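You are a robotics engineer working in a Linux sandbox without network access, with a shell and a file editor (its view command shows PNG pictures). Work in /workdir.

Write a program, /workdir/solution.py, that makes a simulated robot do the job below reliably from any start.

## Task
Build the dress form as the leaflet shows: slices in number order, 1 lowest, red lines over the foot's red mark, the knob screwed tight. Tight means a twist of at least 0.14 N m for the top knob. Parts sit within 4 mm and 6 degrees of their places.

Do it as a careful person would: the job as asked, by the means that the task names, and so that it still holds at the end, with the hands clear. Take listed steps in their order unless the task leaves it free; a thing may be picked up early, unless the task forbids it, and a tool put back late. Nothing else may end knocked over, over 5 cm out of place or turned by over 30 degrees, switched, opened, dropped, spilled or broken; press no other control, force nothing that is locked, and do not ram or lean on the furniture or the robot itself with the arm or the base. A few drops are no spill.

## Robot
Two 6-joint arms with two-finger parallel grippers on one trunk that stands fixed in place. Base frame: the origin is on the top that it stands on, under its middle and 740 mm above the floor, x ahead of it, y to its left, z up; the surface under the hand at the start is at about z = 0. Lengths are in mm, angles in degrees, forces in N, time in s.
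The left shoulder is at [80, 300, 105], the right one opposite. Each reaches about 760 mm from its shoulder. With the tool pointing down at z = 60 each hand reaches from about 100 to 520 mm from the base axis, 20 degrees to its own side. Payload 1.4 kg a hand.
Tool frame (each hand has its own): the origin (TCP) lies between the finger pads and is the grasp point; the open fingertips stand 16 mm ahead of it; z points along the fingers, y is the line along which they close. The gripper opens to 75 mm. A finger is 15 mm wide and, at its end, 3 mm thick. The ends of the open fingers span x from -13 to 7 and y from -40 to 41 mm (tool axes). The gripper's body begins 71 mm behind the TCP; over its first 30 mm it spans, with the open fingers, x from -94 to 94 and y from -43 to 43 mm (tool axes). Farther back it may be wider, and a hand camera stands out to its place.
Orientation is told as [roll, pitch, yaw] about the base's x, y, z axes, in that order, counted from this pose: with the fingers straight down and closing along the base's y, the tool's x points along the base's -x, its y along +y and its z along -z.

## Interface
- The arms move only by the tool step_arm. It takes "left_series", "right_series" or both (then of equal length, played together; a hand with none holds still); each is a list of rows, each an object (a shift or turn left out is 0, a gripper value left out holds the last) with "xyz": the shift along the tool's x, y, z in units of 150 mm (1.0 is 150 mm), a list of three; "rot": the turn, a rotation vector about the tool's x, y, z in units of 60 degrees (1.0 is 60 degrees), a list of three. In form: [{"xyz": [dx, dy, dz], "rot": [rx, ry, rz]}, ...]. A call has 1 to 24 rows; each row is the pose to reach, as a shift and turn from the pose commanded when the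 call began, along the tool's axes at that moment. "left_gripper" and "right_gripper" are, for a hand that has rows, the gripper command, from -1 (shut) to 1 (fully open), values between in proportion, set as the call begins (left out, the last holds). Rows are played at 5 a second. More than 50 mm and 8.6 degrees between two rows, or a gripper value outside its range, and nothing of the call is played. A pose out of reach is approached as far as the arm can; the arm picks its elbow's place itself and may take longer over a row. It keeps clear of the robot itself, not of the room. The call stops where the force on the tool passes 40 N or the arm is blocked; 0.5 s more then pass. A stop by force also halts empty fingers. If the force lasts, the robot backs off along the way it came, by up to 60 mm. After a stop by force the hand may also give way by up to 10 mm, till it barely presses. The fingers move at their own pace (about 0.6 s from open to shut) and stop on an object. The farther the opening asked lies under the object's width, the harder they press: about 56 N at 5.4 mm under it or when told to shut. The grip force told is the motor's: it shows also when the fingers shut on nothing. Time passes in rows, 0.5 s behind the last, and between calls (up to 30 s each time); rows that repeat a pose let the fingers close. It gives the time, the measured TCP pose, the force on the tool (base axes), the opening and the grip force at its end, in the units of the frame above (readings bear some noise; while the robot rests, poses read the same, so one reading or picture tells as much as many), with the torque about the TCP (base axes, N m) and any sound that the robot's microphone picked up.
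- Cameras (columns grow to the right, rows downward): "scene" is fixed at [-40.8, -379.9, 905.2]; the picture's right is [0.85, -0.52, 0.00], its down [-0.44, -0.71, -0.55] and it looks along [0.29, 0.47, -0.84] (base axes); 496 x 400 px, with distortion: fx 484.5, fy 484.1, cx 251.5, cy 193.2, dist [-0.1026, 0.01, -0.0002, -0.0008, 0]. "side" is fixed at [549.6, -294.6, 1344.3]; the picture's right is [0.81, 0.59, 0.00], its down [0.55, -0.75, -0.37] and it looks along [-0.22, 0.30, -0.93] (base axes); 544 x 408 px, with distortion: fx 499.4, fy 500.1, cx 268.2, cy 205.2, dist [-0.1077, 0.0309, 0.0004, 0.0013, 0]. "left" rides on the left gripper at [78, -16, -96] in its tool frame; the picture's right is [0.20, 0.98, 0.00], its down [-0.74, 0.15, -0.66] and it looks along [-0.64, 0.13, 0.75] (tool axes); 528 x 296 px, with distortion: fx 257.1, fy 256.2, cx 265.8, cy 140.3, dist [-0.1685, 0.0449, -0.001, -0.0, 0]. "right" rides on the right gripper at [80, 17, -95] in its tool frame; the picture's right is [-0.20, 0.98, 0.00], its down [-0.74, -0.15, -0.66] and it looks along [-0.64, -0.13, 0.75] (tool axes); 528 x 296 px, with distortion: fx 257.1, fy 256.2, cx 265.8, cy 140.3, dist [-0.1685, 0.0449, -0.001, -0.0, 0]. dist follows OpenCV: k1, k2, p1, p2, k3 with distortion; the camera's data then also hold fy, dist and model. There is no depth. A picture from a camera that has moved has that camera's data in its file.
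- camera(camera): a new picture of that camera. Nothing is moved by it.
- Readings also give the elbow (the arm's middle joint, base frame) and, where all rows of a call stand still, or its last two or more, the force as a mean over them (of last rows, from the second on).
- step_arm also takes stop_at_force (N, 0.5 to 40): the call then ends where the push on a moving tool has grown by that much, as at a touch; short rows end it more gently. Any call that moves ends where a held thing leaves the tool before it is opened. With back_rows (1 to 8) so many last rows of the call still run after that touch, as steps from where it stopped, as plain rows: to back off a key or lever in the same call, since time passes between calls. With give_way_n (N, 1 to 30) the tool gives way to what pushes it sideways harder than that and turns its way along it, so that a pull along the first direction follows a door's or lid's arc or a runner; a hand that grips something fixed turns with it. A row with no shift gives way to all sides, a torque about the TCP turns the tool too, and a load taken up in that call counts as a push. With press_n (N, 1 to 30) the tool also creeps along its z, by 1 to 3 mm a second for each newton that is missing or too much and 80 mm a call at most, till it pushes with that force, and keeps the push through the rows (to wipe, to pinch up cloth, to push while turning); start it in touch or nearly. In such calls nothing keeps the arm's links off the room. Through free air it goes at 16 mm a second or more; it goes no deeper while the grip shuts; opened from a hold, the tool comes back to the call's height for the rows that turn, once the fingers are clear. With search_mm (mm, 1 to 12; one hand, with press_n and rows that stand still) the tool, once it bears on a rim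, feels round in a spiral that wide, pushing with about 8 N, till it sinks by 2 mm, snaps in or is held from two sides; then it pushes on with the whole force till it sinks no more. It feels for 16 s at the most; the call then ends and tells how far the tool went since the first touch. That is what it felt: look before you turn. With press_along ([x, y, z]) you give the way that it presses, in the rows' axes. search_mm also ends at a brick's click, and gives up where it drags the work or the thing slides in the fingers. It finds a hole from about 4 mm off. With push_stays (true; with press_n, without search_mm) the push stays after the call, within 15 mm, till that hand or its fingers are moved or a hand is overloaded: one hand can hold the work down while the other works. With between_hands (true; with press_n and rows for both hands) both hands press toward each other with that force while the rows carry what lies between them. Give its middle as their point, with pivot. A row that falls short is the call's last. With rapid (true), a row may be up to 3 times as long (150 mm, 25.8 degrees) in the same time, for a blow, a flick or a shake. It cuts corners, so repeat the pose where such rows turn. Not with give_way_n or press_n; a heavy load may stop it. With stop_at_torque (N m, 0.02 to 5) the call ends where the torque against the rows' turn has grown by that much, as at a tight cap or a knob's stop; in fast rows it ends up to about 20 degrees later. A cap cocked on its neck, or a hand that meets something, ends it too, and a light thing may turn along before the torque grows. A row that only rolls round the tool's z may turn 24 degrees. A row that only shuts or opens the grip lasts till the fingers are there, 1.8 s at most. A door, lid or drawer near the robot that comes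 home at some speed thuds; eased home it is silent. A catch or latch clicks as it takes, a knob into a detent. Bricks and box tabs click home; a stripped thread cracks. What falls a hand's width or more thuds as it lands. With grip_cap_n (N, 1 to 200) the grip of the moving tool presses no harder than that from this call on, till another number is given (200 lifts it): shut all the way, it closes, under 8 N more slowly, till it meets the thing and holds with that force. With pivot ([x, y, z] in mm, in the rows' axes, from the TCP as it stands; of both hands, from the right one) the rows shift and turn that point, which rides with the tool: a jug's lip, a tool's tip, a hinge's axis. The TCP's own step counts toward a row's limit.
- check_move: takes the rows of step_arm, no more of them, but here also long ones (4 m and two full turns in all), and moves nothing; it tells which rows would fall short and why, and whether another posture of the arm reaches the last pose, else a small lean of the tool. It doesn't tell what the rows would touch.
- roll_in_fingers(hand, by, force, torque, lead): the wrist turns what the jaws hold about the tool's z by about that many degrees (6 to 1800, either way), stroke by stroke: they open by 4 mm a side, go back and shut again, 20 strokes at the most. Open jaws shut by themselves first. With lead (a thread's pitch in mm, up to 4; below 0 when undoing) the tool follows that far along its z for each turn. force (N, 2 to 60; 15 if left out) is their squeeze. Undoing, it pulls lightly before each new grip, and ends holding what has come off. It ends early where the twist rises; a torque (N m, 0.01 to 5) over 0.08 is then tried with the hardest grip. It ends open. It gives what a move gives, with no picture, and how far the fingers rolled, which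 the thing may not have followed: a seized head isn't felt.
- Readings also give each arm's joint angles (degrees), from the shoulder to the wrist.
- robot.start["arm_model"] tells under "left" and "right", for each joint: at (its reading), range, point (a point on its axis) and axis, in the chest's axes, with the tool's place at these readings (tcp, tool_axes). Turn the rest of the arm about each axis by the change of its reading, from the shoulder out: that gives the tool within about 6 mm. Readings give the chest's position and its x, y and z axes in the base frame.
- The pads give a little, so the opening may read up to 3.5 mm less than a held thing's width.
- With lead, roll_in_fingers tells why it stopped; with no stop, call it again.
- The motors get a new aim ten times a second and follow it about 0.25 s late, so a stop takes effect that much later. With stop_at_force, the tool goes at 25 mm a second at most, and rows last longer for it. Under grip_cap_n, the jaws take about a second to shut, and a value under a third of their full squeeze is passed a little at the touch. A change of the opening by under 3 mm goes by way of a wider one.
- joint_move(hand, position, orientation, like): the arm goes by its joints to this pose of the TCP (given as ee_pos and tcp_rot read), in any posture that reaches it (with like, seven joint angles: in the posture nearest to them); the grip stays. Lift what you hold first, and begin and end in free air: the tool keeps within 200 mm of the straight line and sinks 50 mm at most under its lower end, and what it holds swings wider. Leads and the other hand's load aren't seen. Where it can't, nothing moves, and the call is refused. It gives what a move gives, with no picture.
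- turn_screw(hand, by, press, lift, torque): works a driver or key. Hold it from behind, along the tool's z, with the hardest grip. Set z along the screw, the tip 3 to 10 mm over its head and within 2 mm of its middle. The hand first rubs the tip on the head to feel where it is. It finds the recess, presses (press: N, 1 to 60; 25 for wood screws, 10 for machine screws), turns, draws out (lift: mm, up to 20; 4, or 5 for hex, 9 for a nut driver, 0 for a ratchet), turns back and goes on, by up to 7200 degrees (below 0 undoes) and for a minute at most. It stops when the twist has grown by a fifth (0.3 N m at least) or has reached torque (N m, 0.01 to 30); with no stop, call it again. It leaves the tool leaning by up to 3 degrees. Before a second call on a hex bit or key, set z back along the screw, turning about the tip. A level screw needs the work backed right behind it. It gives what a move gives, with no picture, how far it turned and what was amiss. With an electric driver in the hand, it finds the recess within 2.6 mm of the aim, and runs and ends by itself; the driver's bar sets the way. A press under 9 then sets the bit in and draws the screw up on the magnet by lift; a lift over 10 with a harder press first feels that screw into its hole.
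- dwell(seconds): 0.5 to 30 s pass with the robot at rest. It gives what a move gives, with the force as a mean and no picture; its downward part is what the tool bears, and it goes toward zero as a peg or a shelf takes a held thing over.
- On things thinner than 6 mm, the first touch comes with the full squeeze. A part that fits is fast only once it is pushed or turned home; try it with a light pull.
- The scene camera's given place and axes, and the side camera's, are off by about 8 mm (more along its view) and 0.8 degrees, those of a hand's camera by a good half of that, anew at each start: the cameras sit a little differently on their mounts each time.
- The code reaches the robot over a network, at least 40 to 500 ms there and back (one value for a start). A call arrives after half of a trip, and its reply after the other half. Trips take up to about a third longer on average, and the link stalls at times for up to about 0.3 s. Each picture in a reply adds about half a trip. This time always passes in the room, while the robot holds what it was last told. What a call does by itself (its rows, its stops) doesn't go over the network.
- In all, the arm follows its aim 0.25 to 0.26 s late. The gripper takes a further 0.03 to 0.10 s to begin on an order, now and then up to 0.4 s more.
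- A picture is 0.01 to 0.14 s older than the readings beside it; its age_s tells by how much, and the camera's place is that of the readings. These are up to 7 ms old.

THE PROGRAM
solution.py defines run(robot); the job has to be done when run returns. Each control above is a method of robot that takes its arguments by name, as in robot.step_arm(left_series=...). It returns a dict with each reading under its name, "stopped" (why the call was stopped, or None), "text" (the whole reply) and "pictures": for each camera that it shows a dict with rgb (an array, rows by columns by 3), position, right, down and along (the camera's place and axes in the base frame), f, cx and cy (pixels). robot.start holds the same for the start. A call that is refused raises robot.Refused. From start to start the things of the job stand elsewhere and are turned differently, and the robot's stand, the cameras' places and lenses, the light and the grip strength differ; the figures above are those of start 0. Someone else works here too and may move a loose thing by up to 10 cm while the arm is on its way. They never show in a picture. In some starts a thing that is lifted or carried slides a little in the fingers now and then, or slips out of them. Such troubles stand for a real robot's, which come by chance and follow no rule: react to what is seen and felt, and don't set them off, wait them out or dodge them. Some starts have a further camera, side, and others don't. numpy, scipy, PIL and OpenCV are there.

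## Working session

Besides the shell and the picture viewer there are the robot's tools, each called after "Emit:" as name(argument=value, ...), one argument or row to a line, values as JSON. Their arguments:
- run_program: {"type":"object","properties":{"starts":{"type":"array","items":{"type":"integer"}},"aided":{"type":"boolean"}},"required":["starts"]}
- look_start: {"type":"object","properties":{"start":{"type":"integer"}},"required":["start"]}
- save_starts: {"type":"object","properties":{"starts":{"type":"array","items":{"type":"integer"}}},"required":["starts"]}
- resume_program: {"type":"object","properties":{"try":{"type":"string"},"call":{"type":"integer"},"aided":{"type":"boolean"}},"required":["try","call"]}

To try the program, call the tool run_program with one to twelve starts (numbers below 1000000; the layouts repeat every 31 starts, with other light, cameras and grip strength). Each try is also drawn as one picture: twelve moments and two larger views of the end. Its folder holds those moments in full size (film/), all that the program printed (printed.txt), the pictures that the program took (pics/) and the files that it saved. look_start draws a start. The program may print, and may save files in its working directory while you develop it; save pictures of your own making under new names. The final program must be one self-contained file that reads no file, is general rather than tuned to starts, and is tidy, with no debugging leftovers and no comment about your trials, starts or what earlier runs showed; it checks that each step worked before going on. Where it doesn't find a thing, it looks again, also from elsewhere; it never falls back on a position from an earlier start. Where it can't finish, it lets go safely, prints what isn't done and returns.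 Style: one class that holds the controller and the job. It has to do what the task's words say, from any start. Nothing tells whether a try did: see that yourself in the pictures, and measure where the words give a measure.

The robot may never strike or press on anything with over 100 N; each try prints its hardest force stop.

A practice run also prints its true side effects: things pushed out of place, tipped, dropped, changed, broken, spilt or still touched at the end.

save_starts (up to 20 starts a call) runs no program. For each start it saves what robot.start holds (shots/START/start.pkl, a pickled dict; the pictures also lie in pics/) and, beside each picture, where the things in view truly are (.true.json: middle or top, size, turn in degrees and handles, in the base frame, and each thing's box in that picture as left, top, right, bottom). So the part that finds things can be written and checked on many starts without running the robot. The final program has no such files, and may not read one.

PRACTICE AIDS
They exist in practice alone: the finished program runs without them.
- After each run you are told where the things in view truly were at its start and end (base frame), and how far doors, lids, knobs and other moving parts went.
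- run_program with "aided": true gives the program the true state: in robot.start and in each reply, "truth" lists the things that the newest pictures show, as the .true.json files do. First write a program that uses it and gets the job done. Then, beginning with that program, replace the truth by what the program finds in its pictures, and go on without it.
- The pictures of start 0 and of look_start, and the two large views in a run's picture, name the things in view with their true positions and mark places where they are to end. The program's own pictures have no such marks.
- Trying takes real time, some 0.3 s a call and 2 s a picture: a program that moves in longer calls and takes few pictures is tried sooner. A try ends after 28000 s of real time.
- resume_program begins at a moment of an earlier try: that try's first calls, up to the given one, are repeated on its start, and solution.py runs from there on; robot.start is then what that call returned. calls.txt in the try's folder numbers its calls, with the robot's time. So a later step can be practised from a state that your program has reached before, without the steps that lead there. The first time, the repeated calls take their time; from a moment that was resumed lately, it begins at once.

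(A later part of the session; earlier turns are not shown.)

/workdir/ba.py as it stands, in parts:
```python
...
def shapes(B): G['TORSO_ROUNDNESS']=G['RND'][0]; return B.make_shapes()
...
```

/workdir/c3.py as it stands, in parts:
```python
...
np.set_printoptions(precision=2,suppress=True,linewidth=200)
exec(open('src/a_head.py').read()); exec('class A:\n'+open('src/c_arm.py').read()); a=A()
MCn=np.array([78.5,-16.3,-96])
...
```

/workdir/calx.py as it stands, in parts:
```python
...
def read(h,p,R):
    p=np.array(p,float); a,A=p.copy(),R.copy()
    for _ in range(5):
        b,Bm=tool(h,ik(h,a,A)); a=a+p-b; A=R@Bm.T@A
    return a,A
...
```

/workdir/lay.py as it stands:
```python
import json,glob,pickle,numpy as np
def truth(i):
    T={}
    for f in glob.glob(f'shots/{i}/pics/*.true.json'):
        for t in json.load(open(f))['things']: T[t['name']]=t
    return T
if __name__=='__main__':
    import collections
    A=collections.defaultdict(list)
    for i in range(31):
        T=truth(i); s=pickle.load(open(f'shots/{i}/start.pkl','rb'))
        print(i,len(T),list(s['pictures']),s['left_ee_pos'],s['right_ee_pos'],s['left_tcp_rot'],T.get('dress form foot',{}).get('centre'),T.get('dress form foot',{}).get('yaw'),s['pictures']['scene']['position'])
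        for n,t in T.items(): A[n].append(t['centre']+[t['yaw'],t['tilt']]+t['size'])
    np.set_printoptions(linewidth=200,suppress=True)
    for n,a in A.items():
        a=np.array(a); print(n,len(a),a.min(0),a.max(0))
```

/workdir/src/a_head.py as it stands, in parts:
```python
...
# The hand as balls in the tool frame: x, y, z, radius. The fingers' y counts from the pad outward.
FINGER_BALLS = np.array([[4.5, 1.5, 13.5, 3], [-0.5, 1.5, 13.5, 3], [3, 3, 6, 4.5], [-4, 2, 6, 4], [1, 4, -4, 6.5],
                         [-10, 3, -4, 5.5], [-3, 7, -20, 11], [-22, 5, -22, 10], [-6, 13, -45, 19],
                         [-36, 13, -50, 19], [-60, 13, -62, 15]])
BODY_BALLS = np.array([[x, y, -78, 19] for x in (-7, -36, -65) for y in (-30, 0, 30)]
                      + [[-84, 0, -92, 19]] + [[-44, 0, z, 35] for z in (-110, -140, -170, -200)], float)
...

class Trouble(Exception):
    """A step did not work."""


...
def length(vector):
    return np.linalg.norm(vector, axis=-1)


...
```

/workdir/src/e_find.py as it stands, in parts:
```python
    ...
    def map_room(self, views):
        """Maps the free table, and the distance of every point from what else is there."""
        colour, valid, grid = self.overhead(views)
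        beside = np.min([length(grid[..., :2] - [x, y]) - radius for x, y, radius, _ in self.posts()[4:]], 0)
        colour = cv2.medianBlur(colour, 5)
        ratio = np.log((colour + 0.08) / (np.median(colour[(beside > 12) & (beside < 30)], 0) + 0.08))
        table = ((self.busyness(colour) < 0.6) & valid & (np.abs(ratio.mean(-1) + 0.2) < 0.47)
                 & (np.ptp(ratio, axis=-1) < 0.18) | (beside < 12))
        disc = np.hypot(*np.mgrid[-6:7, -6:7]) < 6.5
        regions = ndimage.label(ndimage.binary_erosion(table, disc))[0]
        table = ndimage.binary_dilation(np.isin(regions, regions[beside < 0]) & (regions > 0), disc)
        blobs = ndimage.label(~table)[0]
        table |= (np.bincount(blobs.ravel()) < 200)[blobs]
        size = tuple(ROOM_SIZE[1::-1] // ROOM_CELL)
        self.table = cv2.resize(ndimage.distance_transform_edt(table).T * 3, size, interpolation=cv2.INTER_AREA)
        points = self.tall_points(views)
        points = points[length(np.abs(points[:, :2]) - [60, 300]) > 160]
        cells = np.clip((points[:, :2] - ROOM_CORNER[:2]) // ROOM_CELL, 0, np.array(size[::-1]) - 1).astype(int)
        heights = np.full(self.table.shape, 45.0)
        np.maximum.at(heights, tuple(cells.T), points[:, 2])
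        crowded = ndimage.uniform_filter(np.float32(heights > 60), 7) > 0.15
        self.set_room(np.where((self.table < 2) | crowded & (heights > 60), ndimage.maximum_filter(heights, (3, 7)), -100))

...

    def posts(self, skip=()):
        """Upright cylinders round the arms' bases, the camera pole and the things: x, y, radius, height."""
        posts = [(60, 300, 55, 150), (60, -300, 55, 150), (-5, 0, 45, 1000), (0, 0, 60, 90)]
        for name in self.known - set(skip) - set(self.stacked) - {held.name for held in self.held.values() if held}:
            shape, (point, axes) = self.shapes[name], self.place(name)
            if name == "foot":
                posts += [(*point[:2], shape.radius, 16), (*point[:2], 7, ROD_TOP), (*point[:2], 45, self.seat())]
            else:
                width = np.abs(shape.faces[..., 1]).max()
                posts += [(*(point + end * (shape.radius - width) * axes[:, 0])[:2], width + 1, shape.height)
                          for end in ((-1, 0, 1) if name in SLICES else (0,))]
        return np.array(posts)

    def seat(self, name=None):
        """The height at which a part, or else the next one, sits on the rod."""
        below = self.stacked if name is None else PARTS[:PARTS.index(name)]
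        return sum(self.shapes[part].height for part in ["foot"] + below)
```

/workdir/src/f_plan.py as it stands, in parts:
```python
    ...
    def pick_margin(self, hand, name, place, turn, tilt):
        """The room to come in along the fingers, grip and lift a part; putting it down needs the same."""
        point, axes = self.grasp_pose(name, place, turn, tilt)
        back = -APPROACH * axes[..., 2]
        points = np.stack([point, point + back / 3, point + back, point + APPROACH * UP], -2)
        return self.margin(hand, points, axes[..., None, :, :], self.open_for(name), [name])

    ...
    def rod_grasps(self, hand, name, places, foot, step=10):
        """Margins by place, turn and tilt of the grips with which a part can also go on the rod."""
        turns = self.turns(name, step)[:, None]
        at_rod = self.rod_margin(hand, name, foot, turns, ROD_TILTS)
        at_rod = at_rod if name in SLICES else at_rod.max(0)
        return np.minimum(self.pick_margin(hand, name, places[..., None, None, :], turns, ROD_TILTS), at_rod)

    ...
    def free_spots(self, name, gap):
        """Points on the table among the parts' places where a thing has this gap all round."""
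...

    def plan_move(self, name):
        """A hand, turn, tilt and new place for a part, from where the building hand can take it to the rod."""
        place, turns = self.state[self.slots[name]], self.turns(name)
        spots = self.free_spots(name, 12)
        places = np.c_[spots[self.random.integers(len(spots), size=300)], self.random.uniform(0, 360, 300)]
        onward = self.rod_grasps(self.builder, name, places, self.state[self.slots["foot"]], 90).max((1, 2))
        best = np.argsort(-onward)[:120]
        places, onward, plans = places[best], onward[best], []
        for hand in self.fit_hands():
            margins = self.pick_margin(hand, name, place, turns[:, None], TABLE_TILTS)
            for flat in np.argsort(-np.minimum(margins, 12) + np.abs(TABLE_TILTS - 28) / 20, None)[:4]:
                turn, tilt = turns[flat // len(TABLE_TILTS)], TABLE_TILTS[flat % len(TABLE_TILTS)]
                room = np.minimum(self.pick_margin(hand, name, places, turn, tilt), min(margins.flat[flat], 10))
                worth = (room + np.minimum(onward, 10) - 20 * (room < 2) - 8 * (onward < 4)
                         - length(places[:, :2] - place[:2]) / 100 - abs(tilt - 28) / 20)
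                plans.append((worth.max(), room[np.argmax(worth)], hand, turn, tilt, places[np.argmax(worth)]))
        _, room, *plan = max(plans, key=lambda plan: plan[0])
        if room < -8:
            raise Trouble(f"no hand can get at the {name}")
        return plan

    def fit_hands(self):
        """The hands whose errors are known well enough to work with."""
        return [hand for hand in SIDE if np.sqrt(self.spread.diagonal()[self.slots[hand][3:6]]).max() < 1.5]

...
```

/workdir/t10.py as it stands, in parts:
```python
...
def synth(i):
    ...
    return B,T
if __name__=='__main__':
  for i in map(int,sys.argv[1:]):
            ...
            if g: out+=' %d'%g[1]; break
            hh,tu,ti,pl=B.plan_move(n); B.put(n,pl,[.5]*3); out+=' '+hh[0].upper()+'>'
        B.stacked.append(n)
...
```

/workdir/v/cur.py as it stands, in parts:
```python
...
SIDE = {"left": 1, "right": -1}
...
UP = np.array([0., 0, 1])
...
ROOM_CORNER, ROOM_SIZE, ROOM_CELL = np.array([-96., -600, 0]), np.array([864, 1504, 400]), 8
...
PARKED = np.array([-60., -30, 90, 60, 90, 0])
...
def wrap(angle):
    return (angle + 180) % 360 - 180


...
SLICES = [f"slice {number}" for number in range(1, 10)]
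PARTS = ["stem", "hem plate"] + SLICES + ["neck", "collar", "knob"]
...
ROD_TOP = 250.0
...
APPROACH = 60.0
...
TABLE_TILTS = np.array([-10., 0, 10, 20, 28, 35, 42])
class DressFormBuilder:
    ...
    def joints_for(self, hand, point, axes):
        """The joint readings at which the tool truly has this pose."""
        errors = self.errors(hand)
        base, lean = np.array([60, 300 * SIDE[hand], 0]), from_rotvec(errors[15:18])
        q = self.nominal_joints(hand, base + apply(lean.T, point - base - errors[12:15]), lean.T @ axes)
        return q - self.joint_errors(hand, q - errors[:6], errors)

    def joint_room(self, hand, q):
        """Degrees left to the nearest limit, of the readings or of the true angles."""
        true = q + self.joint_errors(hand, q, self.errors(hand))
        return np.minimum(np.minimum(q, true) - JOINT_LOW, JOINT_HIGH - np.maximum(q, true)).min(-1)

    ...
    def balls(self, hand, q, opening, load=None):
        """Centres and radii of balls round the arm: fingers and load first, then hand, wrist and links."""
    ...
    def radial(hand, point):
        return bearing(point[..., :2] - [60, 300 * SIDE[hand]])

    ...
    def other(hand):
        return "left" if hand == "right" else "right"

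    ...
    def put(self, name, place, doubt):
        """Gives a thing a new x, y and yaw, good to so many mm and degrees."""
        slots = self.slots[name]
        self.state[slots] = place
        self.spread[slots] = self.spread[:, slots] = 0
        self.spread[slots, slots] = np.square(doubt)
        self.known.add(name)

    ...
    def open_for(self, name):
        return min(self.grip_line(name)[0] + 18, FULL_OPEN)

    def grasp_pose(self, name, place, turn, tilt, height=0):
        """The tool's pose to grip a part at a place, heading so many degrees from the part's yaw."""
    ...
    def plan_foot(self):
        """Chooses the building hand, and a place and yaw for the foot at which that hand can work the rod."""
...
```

View /workdir/v/a.png

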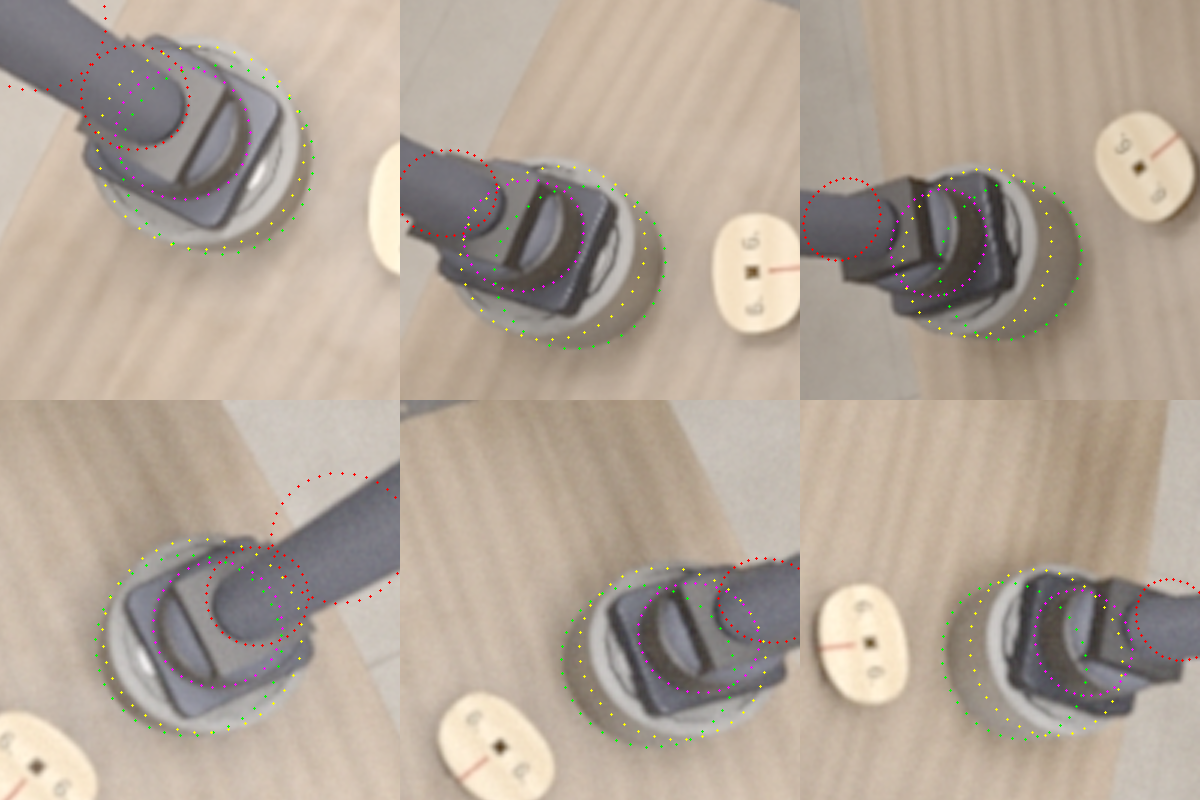

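```bash
cd /workdir; python3 - <<'E'
import re
def sub(f,a,b):
    s=open(f).read(); assert s.count(a)==1,(f,a,s.count(a)); open(f,'w').write(s.replace(a,b))
s=open('src/a_head.py').read()
i=s.index('FINGER_BALLS ='); j=s.index('BODY_BALLS =')
s=s[:i]+'''FINGER_BALLS = np.array([[4.5, 1, 13.5, 3], [-2.5, 1, 13.5, 3], [4.5, 0.5, 5, 4], [-7, 0.5, 5, 4], [3, 0.5, -5, 6],
                         [-13, 0.5, -5, 6], [0, 1.5, -18, 9], [-19, 1.5, -18, 9], [-3, 5, -36, 13], [-25, 5, -36, 13],
                         [-5, 10, -56, 16], [-32, 10, -56, 16], [-58, 10, -64, 14]])
'''+s[j:]
s=s.replace('''

class Trouble''','''
# The arms' bases and the camera pole as upright cylinders: x, y, radius, height.
ROBOT_POSTS = [(60, 300, 55, 150), (60, -300, 55, 150), (0, 0, 52, 50), (0, 0, 44, 68), (0, 0, 32, 125), (-3, 0, 26, 1000)]


class Trouble''')
open('src/a_head.py','w').write(s)
sub('src/e_find.py','self.posts()[4:]','self.posts()[len(ROBOT_POSTS):]')
s=open('src/e_find.py').read()
i=s.index('    def posts('); j=s.index('    def seat(')
s=s[:i]+'''    def posts(self, skip=()):
        """Upright cylinders round the arms' bases, the camera pole and the things: x, y, radius, height."""
        posts = list(ROBOT_POSTS)
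        for name in sorted(self.known - set(skip) - {held.name for held in self.held.values() if held}):
            stacked = name in self.stacked
            if stacked and "foot" in skip:
                continue
            shape, (point, axes) = self.shapes[name], self.place("foot" if stacked else name)
            top, width = shape.height + (self.seat(name) if stacked else 0), np.abs(shape.faces[..., 1]).max()
            if name == "foot":
                posts += [(*point[:2], shape.radius, 16), (*point[:2], 20, top), (*point[:2], 7, ROD_TOP)]
            else:
                posts += [(*(point + end * (shape.radius - width) * axes[:, 0])[:2], width + 1, top)
                          for end in ((-1, 0, 1) if name in SLICES else (0,))]
        return np.array(posts)

'''+s[j:]
open('src/e_find.py','w').write(s)
s=open('src/f_plan.py').read()
i=s.index('    def plan_move('); j=s.index('    def fit_hands(')
s=s[:i]+'''    def plan_move(self, name):
        """A hand, turn, tilt and new place for a part, from where the building hand can take it to the rod."""
        place, turns = self.state[self.slots[name]], self.turns(name, 30)
        spots = self.free_spots(name, 12)
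        places = np.c_[spots[self.random.integers(len(spots), size=500)], self.random.uniform(0, 360, 500)]
        onward = self.rod_grasps(self.builder, name, places, self.state[self.slots["foot"]], 90).max((1, 2))
        best = np.argsort(-onward)[:max(60, (onward > 4).sum())]
        places, onward, plans = places[best], onward[best], []
        for hand in self.fit_hands():
            margins = np.minimum(self.pick_margin(hand, name, place, turns[:, None], TABLE_TILTS), 10)
            for flat in np.argsort(np.abs(TABLE_TILTS - 15) / 20 - margins, None)[:8]:
                turn, tilt = turns[flat // len(TABLE_TILTS)], TABLE_TILTS[flat % len(TABLE_TILTS)]
                room = np.minimum(self.pick_margin(hand, name, places, turn, tilt), margins.flat[flat])
                worth = (room + np.minimum(onward, 10) - 20 * (room < 2) - 8 * (onward < 4)
                         - length(places[:, :2] - place[:2]) / 100 - abs(tilt - 15) / 20)
                plans.append((worth.max(), room[np.argmax(worth)], hand, turn, tilt, places[np.argmax(worth)]))
        _, room, *plan = max(plans, key=lambda plan: plan[0])
        self.dev_room = room
        if room < -8:
            raise Trouble(f"no hand can get at the {name}")
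        return plan

'''+s[j:]
open('src/f_plan.py','w').write(s)
sub('t10.py',"hh,tu,ti,pl=B.plan_move(n); B.put(n,pl,[.5]*3); out+=' '+hh[0].upper()+'>'","""try: hh,tu,ti,pl=B.plan_move(n)
            except Trouble: out+=' [%s FAIL %.0f]'%(n,B.dev_room); break
            B.put(n,pl,[.5]*3); out+=' '+hh[0].upper()+('(%.0f)'%B.dev_room if B.dev_room<4 else '')+'>'""")
E
(python3 t10.py 0 2 4 6 8 10 12 14 > v/p0.txt 2>&1 & python3 t10.py 1 3 5 7 9 11 13 15 > v/p1.txt 2>&1; wait); cat v/p0.txt v/p1.txt
```

```text
0 l r 331 moved 0 turned -109  35 L> 32 L> 32 32 L> 32 L> 32 32 32 R> 32 32 R> 32 32 32 32 34s
2 r r 421 moved 0 turned -24  38 L> 38 L> 38 L> 38 38 L> 38 38 35 R> 38 L> 38 L> 38 35 38 35 30s
4 l r 334 moved 0 turned -64  L(-3)> 35 32 L> 32 L(-0)> 32 L(-6)> 32 32 L> 32 32 R> 32 32 L> 32 32 32 32 35s
6 r r 440 moved 28 turned 25  L(-2)> 38 38 38 L> 44 38 L> 38 38 35 L> 38 L> 38 L(1)> 38 38 38 38 29s
8 l r 286 moved 0 turned 60  35 L(-1)> 32 R> 35 35 L(4)> 35 L> 32 35 R> 32 35 R> 35 L(-1)> 32 32 32 32 36s
10 l r 259 moved 0 turned -64  35 32 32 35 35 35 [slice 5 FAIL -22] L> 35 32 L(-4)> 41 L> 35 35 32 35 16s
12 l r 186 moved 29 turned -82  41 38 R> 41 L(4)> 38 L> 41 L> 38 41 41 41 38 38 41 38 41 17s
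14 r r 329 moved 0 turned 94  44 35 32 L> 44 L> 38 L> 41 R> 32 32 32 R(-1)> 32 32 32 32 32 16s
1 r r 388 moved 0 turned 35  L> 35 L> 35 38 L(2)> 35 L> 35 L> 35 [slice 5 FAIL -12] 32 L> 35 L> 38 35 35 35 41 45s
3 l r 273 moved 0 turned -105  35 32 32 L> 35 L> 35 L(-1)> 32 35 R> 38 L> 35 L> 32 L> 35 32 38 32 31s
5 l r 189 moved 40 turned 0  38 38 R> 41 L> 38 L> 41 L> 41 R> 41 [slice 6 FAIL -8] 41 L> 41 41 38 R> 44 44 39s
7 l r 370 moved 0 turned 119  35 38 35 35 35 L> 35 L> 35 [slice 6 FAIL -11] L> 35 35 R(1)> 35 44 32 32 22s
9 l r 286 moved 0 turned -124  35 32 35 L> 35 L> 32 L> 35 32 R> 44 R> 35 35 L> 35 32 32 32 24s
11 l r 377 moved 0 turned -125  35 32 R> 35 35 R> 35 32 R> 35 R> 35 35 35 32 35 32 35 15s
13 l r 287 moved 0 turned -43  35 32 35 44 L(-3)> 35 35 35 L> 35 35 35 L(-5)> 35 32 32 38 13s
15 l r 429 moved 0 turned -36  L> 38 38 35 L(-6)> 38 R> 38 L> 38 38 R> 38 38 L> 38 L> 38 41 38 38 28s
```

```bash
cd /workdir; cat > t12.py <<'E'
from t10 import *
def why(B,hand,name,place,turn,tilt):
    point,axes=B.grasp_pose(name,place,turn,tilt); back=-APPROACH*axes[:,2]; out=[]
    for k,p in enumerate((point,point+back/3,point+back,point+APPROACH*UP)):
        q=B.joints_for(hand,p,axes); c,r=B.balls(hand,q,B.open_for(name)); posts=B.posts([name])
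        across=np.maximum(length(c[:,None,:2]-posts[:,:2])-posts[:,2],0); above=np.maximum(c[:,None,2]-posts[:,3],0); tp=np.hypot(across,above)-r[:,None]; tp[-9:,0 if hand=='left' else 1]=999
        b,j=np.unravel_index(tp.argmin(),tp.shape)
        room=ndimage.map_coordinates(B.room,((c-ROOM_CORNER)/8).T,order=1,mode='nearest')-r
        far,fr=B.balls(B.other(hand),PARKED,75); big=fr>18
        oth=(length(c[:,None]-far[big])-fr[big]).min(-1)-r-25
        slf=(length(c[:-9,None]-c[None,-5:])-r[-5:]).min(-1)-r[:-9]-5
        out+=[(tp.min(),'p%d post ball %d %s %s'%(k,b,c[b].round(),posts[j].round())),(room.min(),'p%d room ball %d %s'%(k,room.argmin(),c[room.argmin()].round())),(oth.min(),'other'),(slf.min(),'p%d self %d'%(k,slf.argmin())),(2*(B.joint_room(hand,q)-2),'p%d joint %s'%(k,q.round()))]
    return '%.0f %s'%min(out)
if __name__=='__main__':
  for i in map(int,sys.argv[1:]):
    B,T=synth(i); h,f=B.plan_foot(); B.builder=h; B.put('foot',f,[.5]*3)
    for n in PARTS:
        if n in T:
            tu=B.turns(n,30); M=np.array([B.pick_margin(hh,n,T[n],tu[:,None],TABLE_TILTS) for hh in SIDE]); a,b,c=np.unravel_index(M.argmax(),M.shape)
            if M.max()<2: hh=list(SIDE)[a]; print(i,n,T[n].round(),hh,'rel %d tilt %d r %d:'%(wrap(T[n][2]+tu[b]-B.radial(hh,T[n])),TABLE_TILTS[c],length(T[n][:2]-[60,300*SIDE[hh]])),why(B,hh,n,T[n],tu[b],TABLE_TILTS[c]),flush=True)
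        B.stacked.append(n)
E
(python3 t12.py $(seq 0 2 30) > v/p0.txt 2>&1 & python3 t12.py $(seq 1 2 30) > v/p1.txt 2>&1; wait); cat v/p0.txt v/p1.txt
```

```text
4 stem [477. 596. 126.] left rel 30 tilt 42 r 511: -3 p0 room ball 19 [495. 572.  37.]
4 slice 2 [150. 709. 173.] left rel 95 tilt 28 r 419: -0 p0 room ball 21 [172. 748.  51.]
4 slice 3 [467. 443.  57.] left rel 37 tilt 42 r 431: -5 p0 room ball 18 [499. 427.  30.]
6 stem [ 582.  305. -155.] left rel -65 tilt 35 r 522: -2 p0 room ball 30 [506. 424.  62.]
6 slice 9 [473. 114.  82.] left rel -73 tilt 10 r 452: 1 p0 room ball 8 [508. 115.  53.]
8 hem plate [497. 541. 147.] left rel -61 tilt 20 r 499: -1 p0 room ball 8 [509. 582.  52.]
8 slice 9 [478. 317.  66.] left rel -116 tilt 10 r 418: -9 p0 room ball 6 [508. 309.  35.]
10 slice 5 [148. 372.  18.] left rel -21 tilt 35 r 113: -22 p3 self 30
10 slice 8 [495. 448.  89.] left rel 70 tilt 0 r 459: -19 p0 room ball 24 [543. 477.  72.]
14 slice 8 [475. -75.  61.] right rel 32 tilt 42 r 472: -1 p0 room ball 20 [509. -94.  44.]
16 slice 6 [466.  24. 175.] left rel 29 tilt 20 r 490: -20 p0 post ball 30 [339.  21.  90.] [348.  42.  31.  95.]
20 slice 5 [484. -67. -69.] right rel 82 tilt 28 r 484: -14 p0 room ball 23 [530. -75.  70.]
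22 slice 4 [253. 295. 164.] left rel -14 tilt 0 r 192: 1 p0 room ball 8 [264. 331.  52.]
26 hem plate [516. 416. 110.] left rel -84 tilt 28 r 470: 1 p2 joint [-23.  50.  46.  86.  62. -93.]
26 slice 4 [ 196.  358. -171.] left rel -13 tilt -10 r 147: -9 p0 self 30
26 slice 9 [490. 245.  82.] left rel -90 tilt 35 r 433: -15 p0 room ball 10 [533. 270.  67.]
28 slice 3 [155. 271.  79.] left rel 96 tilt 20 r 99: -16 p0 post ball 11 [110. 288.  81.] [ 60. 300.  55. 150.]
28 slice 6 [ 483. -138.  -14.] right rel -34 tilt 35 r 452: -2 p0 room ball 5 [ 496. -109.   29.]
30 slice 5 [ 199. -255. -163.] right rel 0 tilt -10 r 146: -5 p0 self 30
1 slice 5 [ 152. -241. -167.] right rel -19 tilt -10 r 109: -12 p0 post ball 30 [  77. -239.  139.] [  60. -300.   55.  150.]
3 slice 4 [ 202.  369. -168.] left rel -13 tilt -10 r 157: -1 p0 self 30
5 slice 6 [481. 186.  95.] left rel -69 tilt -10 r 436: -37 p2 post ball 53 [232. 223. 232.] [228. 212.   7. 250.]
7 slice 6 [476.  75. -99.] left rel 109 tilt 10 r 472: -12 p0 room ball 20 [510.  83.  38.]
7 slice 9 [474. -23.  -3.] right rel -36 tilt 42 r 498: 1 p0 post ball 30 [331.   3.  38.] [352.  51.  31.  78.]
13 slice 3 [423. 438. -19.] left rel -39 tilt 0 r 388: -3 p0 post ball 30 [329. 452. 126.] [305. 450.   7. 250.]
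13 slice 9 [470. 517.   5.] left rel -22 tilt 10 r 463: -5 p0 post ball 50 [338. 444. 276.] [305. 450.   7. 250.]
15 slice 2 [464. 149.  61.] left rel 81 tilt 42 r 431: -4 p0 room ball 20 [497. 131.  44.]
17 slice 9 [145. 265. -87.] left rel -64 tilt 28 r 91: -19 p0 post ball 31 [114. 296.  90.] [ 60. 300.  55. 150.]
19 slice 2 [491. 324.  92.] left rel -91 tilt 35 r 431: -20 p0 room ball 10 [536. 356.  67.]
19 slice 4 [ 216.  374. -161.] left rel -6 tilt 0 r 172: -3 p0 room ball 9 [225. 417.  52.]
19 slice 6 [ 457.   37. -179.] left rel 34 tilt 20 r 476: -1 p0 post ball 50 [299. 137. 288.] [302. 115.   7. 250.]
23 slice 2 [424. 340.  -6.] left rel -12 tilt 10 r 366: -1 p0 room ball 8 [423. 384.  53.]
25 slice 2 [193. 349.   1.] left rel -19 tilt -10 r 141: -12 p0 self 30
25 slice 9 [ 407.   59. -176.] left rel 38 tilt 0 r 422: -3 p0 post ball 30 [315.  34. 126.] [278.  61.  29. 197.]
27 slice 2 [371. 285. 164.] left rel -13 tilt 0 r 311: 0 p0 room ball 8 [383. 325.  52.]
29 slice 3 [166. 194. -30.] left rel 15 tilt 0 r 149: 1 p0 post ball 30 [ 76. 226. 126.] [ 60. 300.  55. 150.]
29 slice 4 [211. 327. 178.] left rel -11 tilt -10 r 153: -5 p0 self 30
29 slice 9 [489.  66.  84.] left rel 112 tilt 0 r 488: -15 p0 room ball 24 [531.  91.  72.]
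```

```bash
cd /workdir; cat s1.py; cat t8.py; cat t9.py; df -h . | tail -1; ls runs/010_start0 runs/010_start0/pics | head -30; head -5 runs/010_start0/calls.txt | cut -c1-200; python3 -c "
from lay import truth
for n,t in truth(0).items(): print(n,{k:v for k,v in t.items() if k not in('name','box')})" | cut -c1-200
```

```text
from cal0 import *
from lay import truth
from mont import mont
T=truth(0); L=pickle.load(open('runs/010_start0/log.pkl','rb')); S=6; ims=[]; out={}
for k,w in enumerate('one two three four five six seven eight nine'.split()):
    n=f'number {w} slice'; t=T[n]; V=[]
    for tag,e in L:
        if tag!='part '+n: continue
        h=list(e['pictures'])[0]; p=e['pictures'][h]; C,R=campose(h,p); A=rz(t['yaw']); o=np.r_[t['centre'][:2],17.]
        for it in range(3):
            im=rectify(p,C,R,o,A[:,0],-A[:,1],(-48,48),(-33,33),S); g=im[...,1].astype(np.float32)
            c=g[33*S-9*S:33*S+9*S,48*S-7*S:48*S+7*S]; m=(c<(np.percentile(c,85)+np.percentile(c,8))/2).astype(np.uint8); m=cv2.morphologyEx(m,cv2.MORPH_OPEN,np.ones((22,22),np.uint8))
            ys,xs_=np.nonzero(m)
            if len(ys): o=o+A[:,0]*(xs_.mean()/S-7)-A[:,1]*(ys.mean()/S-9)
        V.append(im*(220/np.percentile(g[20*S:46*S,35*S:61*S],75)))
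        if len(V)==1: print(w,(A.T@(o-np.r_[t['centre'][:2],17])).round(1),np.sqrt(m.sum())/S)
    out[k+1]=V
    im=np.clip(np.median(V+V[:1],0),0,255).astype(np.uint8); ims.append(grid(im,(-48,48),(-33,33),S,5))
pickle.dump(out,open('/tmp/tops.pkl','wb'))
mont(ims,'v/a.png',3,1.0)
from dev import *
for run in sys.argv[1:]:
    i=int(run.split('start')[1]); B=builder(i); T=tplaces(i); V=views(B,run,('survey',)); B.state,B.spread,B.known=pickle.load(open(f'v/st{i}.pkl','rb')); B.known&=set(SLICES); print(run)
    for n in('foot','knob','collar','neck','stem','hem plate'):
        ok=B.find(n,V); print(n[:4],int(ok),int(length(B.state[B.slots[n]][:2]-T[n][:2])),'#%d'%np.argmax([s for s,p in B.trials]),np.sort([s for s,p in B.trials])[::-1][:2],end='; ')
    print(); pickle.dump((B.state,B.spread,B.known),open(f'v/st{i}.pkl','wb'))
from dev import *
ims=[]
for run in ['runs/010_start0']+['runs/011_start%d'%i for i in(4,5,8,13,23)]:
    i=int(run.split('start')[1]); B=builder(i); V=views(B,run,('survey',)); B.state,B.spread,B.known=pickle.load(open(f'v/st{i}.pkl','rb')); t=time.time()
    B.map_room(V); print(time.time()-t,B.heights.max()); pickle.dump((B.heights,B.table),open(f'v/room{i}.pkl','wb'))
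    c=(B.overhead(V)[0][...,::-1]*255).astype(np.uint8); H=cv2.resize(B.heights.T,c.shape[1::-1],interpolation=cv2.INTER_NEAREST)
    col=cv2.applyColorMap(np.clip(H/290*255,0,255).astype(np.uint8),cv2.COLORMAP_JET); c[H>0]=(c[H>0]*.5+col[H>0]*.5); ims.append(c[::-1].copy())
sheet(ims,6)
/dev/vda        252G  2.2G   79G   3% /
runs/010_start0:
calls.txt
film
film.png
log.pkl
pics
printed.txt
solution.py

runs/010_start0/pics:
000_left.json
000_left.png
000_right.json
000_right.png
000_scene.json
000_scene.png
000_side.json
000_side.png
005_right.json
005_right.png
008_right.json
008_right.png
010_right.json
010_right.png
012_right.json
012_right.png
015_right.json
015_right.png
017_right.json
017_right.png
1 3.0 s step_arm
2 5.7 s step_arm
3 9.8 s step_arm
4 9.9 s camera
5 11.5 s step_arm
dress form foot {'centre': [329.0, 107.0, 125.0], 'size': [106.0, 106.0, 250.0], 'yaw': -91.0, 'tilt': 0, 'foot_top_z': [0.0, 250.0]}
turned stem {'centre': [259.0, 219.0, 16.0], 'size': [32.0, 30.0, 32.0], 'yaw': 3.0, 'tilt': 0, 'foot_top_z': [0.0, 32.0]}
hem plate {'centre': [509.0, 387.0, 5.0], 'size': [54.0, 51.0, 9.0], 'yaw': -16.0, 'tilt': 0, 'foot_top_z': [0.0, 9.0]}
number one slice {'centre': [342.0, -16.0, 9.0], 'size': [86.0, 56.0, 17.0], 'yaw': 0.0, 'tilt': 0, 'foot_top_z': [0.0, 17.0]}
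number two slice {'centre': [419.0, 298.0, 9.0], 'size': [86.0, 56.0, 17.0], 'yaw': 158.0, 'tilt': 0, 'foot_top_z': [0.0, 17.0]}
number three slice {'centre': [192.0, 178.0, 9.0], 'size': [82.0, 54.0, 17.0], 'yaw': -101.0, 'tilt': 0, 'foot_top_z': [0.0, 17.0]}
number four slice {'centre': [226.0, 289.0, 9.0], 'size': [70.0, 47.0, 17.0], 'yaw': 158.0, 'tilt': 0, 'foot_top_z': [0.0, 17.0]}
number five slice {'centre': [232.0, -55.0, 9.0], 'size': [63.0, 44.0, 17.0], 'yaw': 76.0, 'tilt': 0, 'foot_top_z': [0.0, 17.0]}
number six slice {'centre': [108.0, 26.0, 9.0], 'size': [71.0, 52.0, 17.0], 'yaw': 114.0, 'tilt': 0, 'foot_top_z': [0.0, 17.0]}
number seven slice {'centre': [348.0, -162.0, 9.0], 'size': [77.0, 54.0, 17.0], 'yaw': -170.0, 'tilt': 0, 'foot_top_z': [0.0, 17.0]}
number eight slice {'centre': [373.0, 205.0, 9.0], 'size': [87.0, 52.0, 17.0], 'yaw': 179.0, 'tilt': 0, 'foot_top_z': [0.0, 17.0]}
number nine slice {'centre': [446.0, -1.0, 9.0], 'size': [87.0, 42.0, 17.0], 'yaw': -84.0, 'tilt': 0, 'foot_top_z': [0.0, 17.0]}
pale neck {'centre': [258.0, 24.0, 9.0], 'size': [26.0, 25.0, 18.0], 'yaw': 86.0, 'tilt': 0, 'foot_top_z': [0.0, 18.0]}
brass collar {'centre': [229.0, -201.0, 5.0], 'size': [30.0, 29.0, 9.0], 'yaw': 144.0, 'tilt': 0, 'foot_top_z': [0.0, 9.0]}
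top knob {'centre': [349.0, -89.0, 14.0], 'size': [26.0, 26.0, 27.0], 'yaw': -45.0, 'tilt': 0, 'foot_top_z': [0.0, 27.0]}
peg rail {'centre': [330.0, -276.0, 22.0], 'size': [240.0, 36.0, 44.0], 'yaw': 0.0, 'tilt': 0, 'foot_top_z': [0.0, 44.0]}
```

```bash
cd /workdir; cat t4.py; tail -60 runs/012_start43/solution.py; ls runs/012_start43
```

```text
from dev import *
for run in sys.argv[1:]:
    i=int(run.split('start')[1]); B=builder(i); T=tplaces(i); V=views(B,run,('survey',)); t=time.time()
    B.calibrate_roughly(V); t1=time.time()-t
    S=[s for v in V for s in B.spot_slices(v)]
    def err(n): d=B.state[B.slots[n]]-T[n]; d[2]=wrap(d[2]); return d
    bad=[(s.name[-1],round(float(s.likeness),2),min(T,key=lambda n:length(T[n][:2]-s.place[:2]))[-1],int(min(length(T[n][:2]-s.place[:2]) for n in T))) for s in S if length(s.place[:2]-T[s.name][:2])>25]
    print(run,round(t1,1),'sightings',np.bincount([int(s.name[-1]) for s in S])[1:],np.percentile([s.likeness for s in S],[10,50,90]),"bad",len(bad),bad[:4])
    E=np.array([err(n) for n in SLICES if n in B.known]); print(' rough',E.mean(0),E.std(0))
    st=[]
    for v in V:
        f=B.observe_fingers(v) if any(v is w for w in V[:2]+V[12:14]) else None
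        for n in sorted(B.known):
            f=B.observe(v,n)
            if f: st.append([f.score,f.agreement,f.surprise,f.good])
    st=np.array(st); print(' fits',len(st),st.mean(0),np.percentile(st[:,0],[2,10]),np.percentile(st[:,1],[2,10]),np.percentile(st[:,2],[50,90,98]))
    E=np.array([err(n) for n in SLICES if n in B.known]); print(' fine',E.mean(0),E.std(0),round(time.time()-t,1))
    for n in PROFILES:
        ok=B.find(n,V); print('  ',n,ok,err(n)[:2+(n=='foot')],[(round(float(s),2),min(T,key=lambda m:length(T[m][:2]-p[:2]))[:4] if min(length(T[m][:2]-p[:2]) for m in T)<15 else '') for s,p in B.trials if s>0.18],np.argmax([s for s,p in B.trials]))
    print(' ',round(time.time()-t,1))
    pickle.dump((B.state,B.spread,B.known),open(f'v/st{i}.pkl','wb'))
    def __init__(self,robot):
        self.robot=robot; self.reading=dict(robot.start); self.way={h:np.zeros(6) for h in SIDE}; self.random=np.random.default_rng(0)
        self.log=[]; self.T={}; self.cal=False
        X,Y,Z=np.meshgrid(np.arange(-200,900,8),np.arange(-900,1000,8),np.arange(0,420,8),indexing='ij'); self.G=X,Y,Z
        self.room=np.maximum(Z-270,150-np.hypot(X-60,np.abs(Y)-300))
    def errors(self,h): x=xs[h]; return np.r_[x[:12],x[30:36],x[12:30]]*self.cal
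    def load_balls(self,h): return None
    def posts(self,skip):
        P=[[60,300,55,150],[60,-300,55,150],[-5,0,40,1000],[0,0,55,90]]
        for n,t in self.T.items():
            if n in skip or 'rail' in n: continue
            c=t['centre']; a,b,hh=t['size']
            if 'foot' in n: P+=[[c[0],c[1],53,14],[c[0],c[1],7,252]]
            else: P+=[[*(np.array(c)+rot(2,t['yaw'])@[k*(a-b)/2,0,0])[:2],b/2+1,hh] for k in(-1,0,1)]
        return np.array(P,float)
    def cam(self,c,tag):
        r=self.robot.camera(camera=c); self.log.append((tag,dict({k:v for k,v in self.reading.items() if k.startswith(('left_','right_'))},way=dict(self.way),pictures=r['pictures']))); return r
    def rise(self,hand,height):
        here,axes=self.pose(hand); radial=bearing(here-[60,300*SIDE[hand],0])
        leans=rot(2,radial)@rot(1,-np.arange(0,70.))@rot(2,-radial)@axes
        path=[self.joints(hand)]
        for z in np.linspace(here[2],height,int((height-here[2])/20)+2)[1:]:
            q=self.joints_for(hand,np.r_[here[:2],z],leans)
            path.extend(self.rows_between(hand,path[-1],q[np.argmax(np.minimum(self.joint_room(q),4))],30))
        self.play(hand,path[1:],0)
    def view(self,h,target,dist):
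        hd,t=[a.ravel() for a in np.meshgrid(np.arange(-110,111,10.)+bearing(target-[60,300*SIDE[h],0]),np.arange(-25,46,5.))]
        R=hand_axes(hd,t); ray=np.array([-0.45,0.1*SIDE[h],0.887]); P=target-apply(R,dist*ray+MC*[1,SIDE[h],1])
        q=self.joints_for(h,P,R); k=self.joint_room(q)>4
        if k.any(): k[k]=self.clearance(h,q[k],0)>12
        return [(h,a,b,c) for a,b,c in zip(hd[k],t[k],q[k])]
    def send(self,h,path,**k):
        here,A=self.chain(h,self.cmd)[:2]; P,R=self.chain(h,np.atleast_2d(path))[:2]
        rows=[{"xyz":(a/150).tolist(),"rot":(b/60).tolist()} for a,b in zip((P-here)@A,to_rotvec(A.T@R))]
        r=self.note(self.robot.step_arm(**{h+'_series':rows},**k)); self.cmd=np.atleast_2d(path)[-1]
        self.log.append((h,self.cmd,self.joints(h),r[h+'_force'],r[h+'_ft_torque'],r['t'],r['stopped']))
        return self.cmd-self.joints(h)
    def main(self):
        np.set_printoptions(precision=2,suppress=True,linewidth=200)
        for h in SIDE: self.rise(h,315)
        for h in SIDE:
            q0=np.array([-20,5,70,55,90,0.]); self.travel(h,q0)
            p,A=self.chain(h,q0)[:2]
            r=self.note(self.robot.joint_move(hand=h,position=p.tolist(),orientation=Rotation.from_matrix(A@FINGERS_DOWN).as_euler('xyz',degrees=True).tolist()))
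            self.cmd=q0; self.log.append((h,self.cmd,self.joints(h),r[h+'_force'],r[h+'_ft_torque'],r['t'],r['stopped']))
            d=np.array([4,-4,4,-8,8,8.]); E=[]
            for s in(1,0,-1,0):
                E.append(self.send(h,np.linspace(self.cmd,q0+s*d,6)[1:]))
            print(h,'band',np.abs(E[0]+E[3]-E[1]-E[2])/4,'bias',np.mean(E,0))
            if h=='left':
                self.send(h,[self.cmd]*10)
                for k in range(14): self.send(h,self.cmd-d/16)
                self.send(h,[self.cmd]*10)
                for s in(1,-1): self.send(h,np.linspace(self.cmd,q0+s*d,25)[1:])
                self.send(h,np.vstack([q0+d*0.4*(-0.85)**k for k in range(20)]+[q0]*2)*1,rapid=True)
def run(robot):
    import pickle
    e=Exp(robot)
    try: e.main()
    finally: pickle.dump(e.log,open('log.pkl','wb'))
calls.txt
film
film.png
log.pkl
pics
printed.txt
solution.py
```

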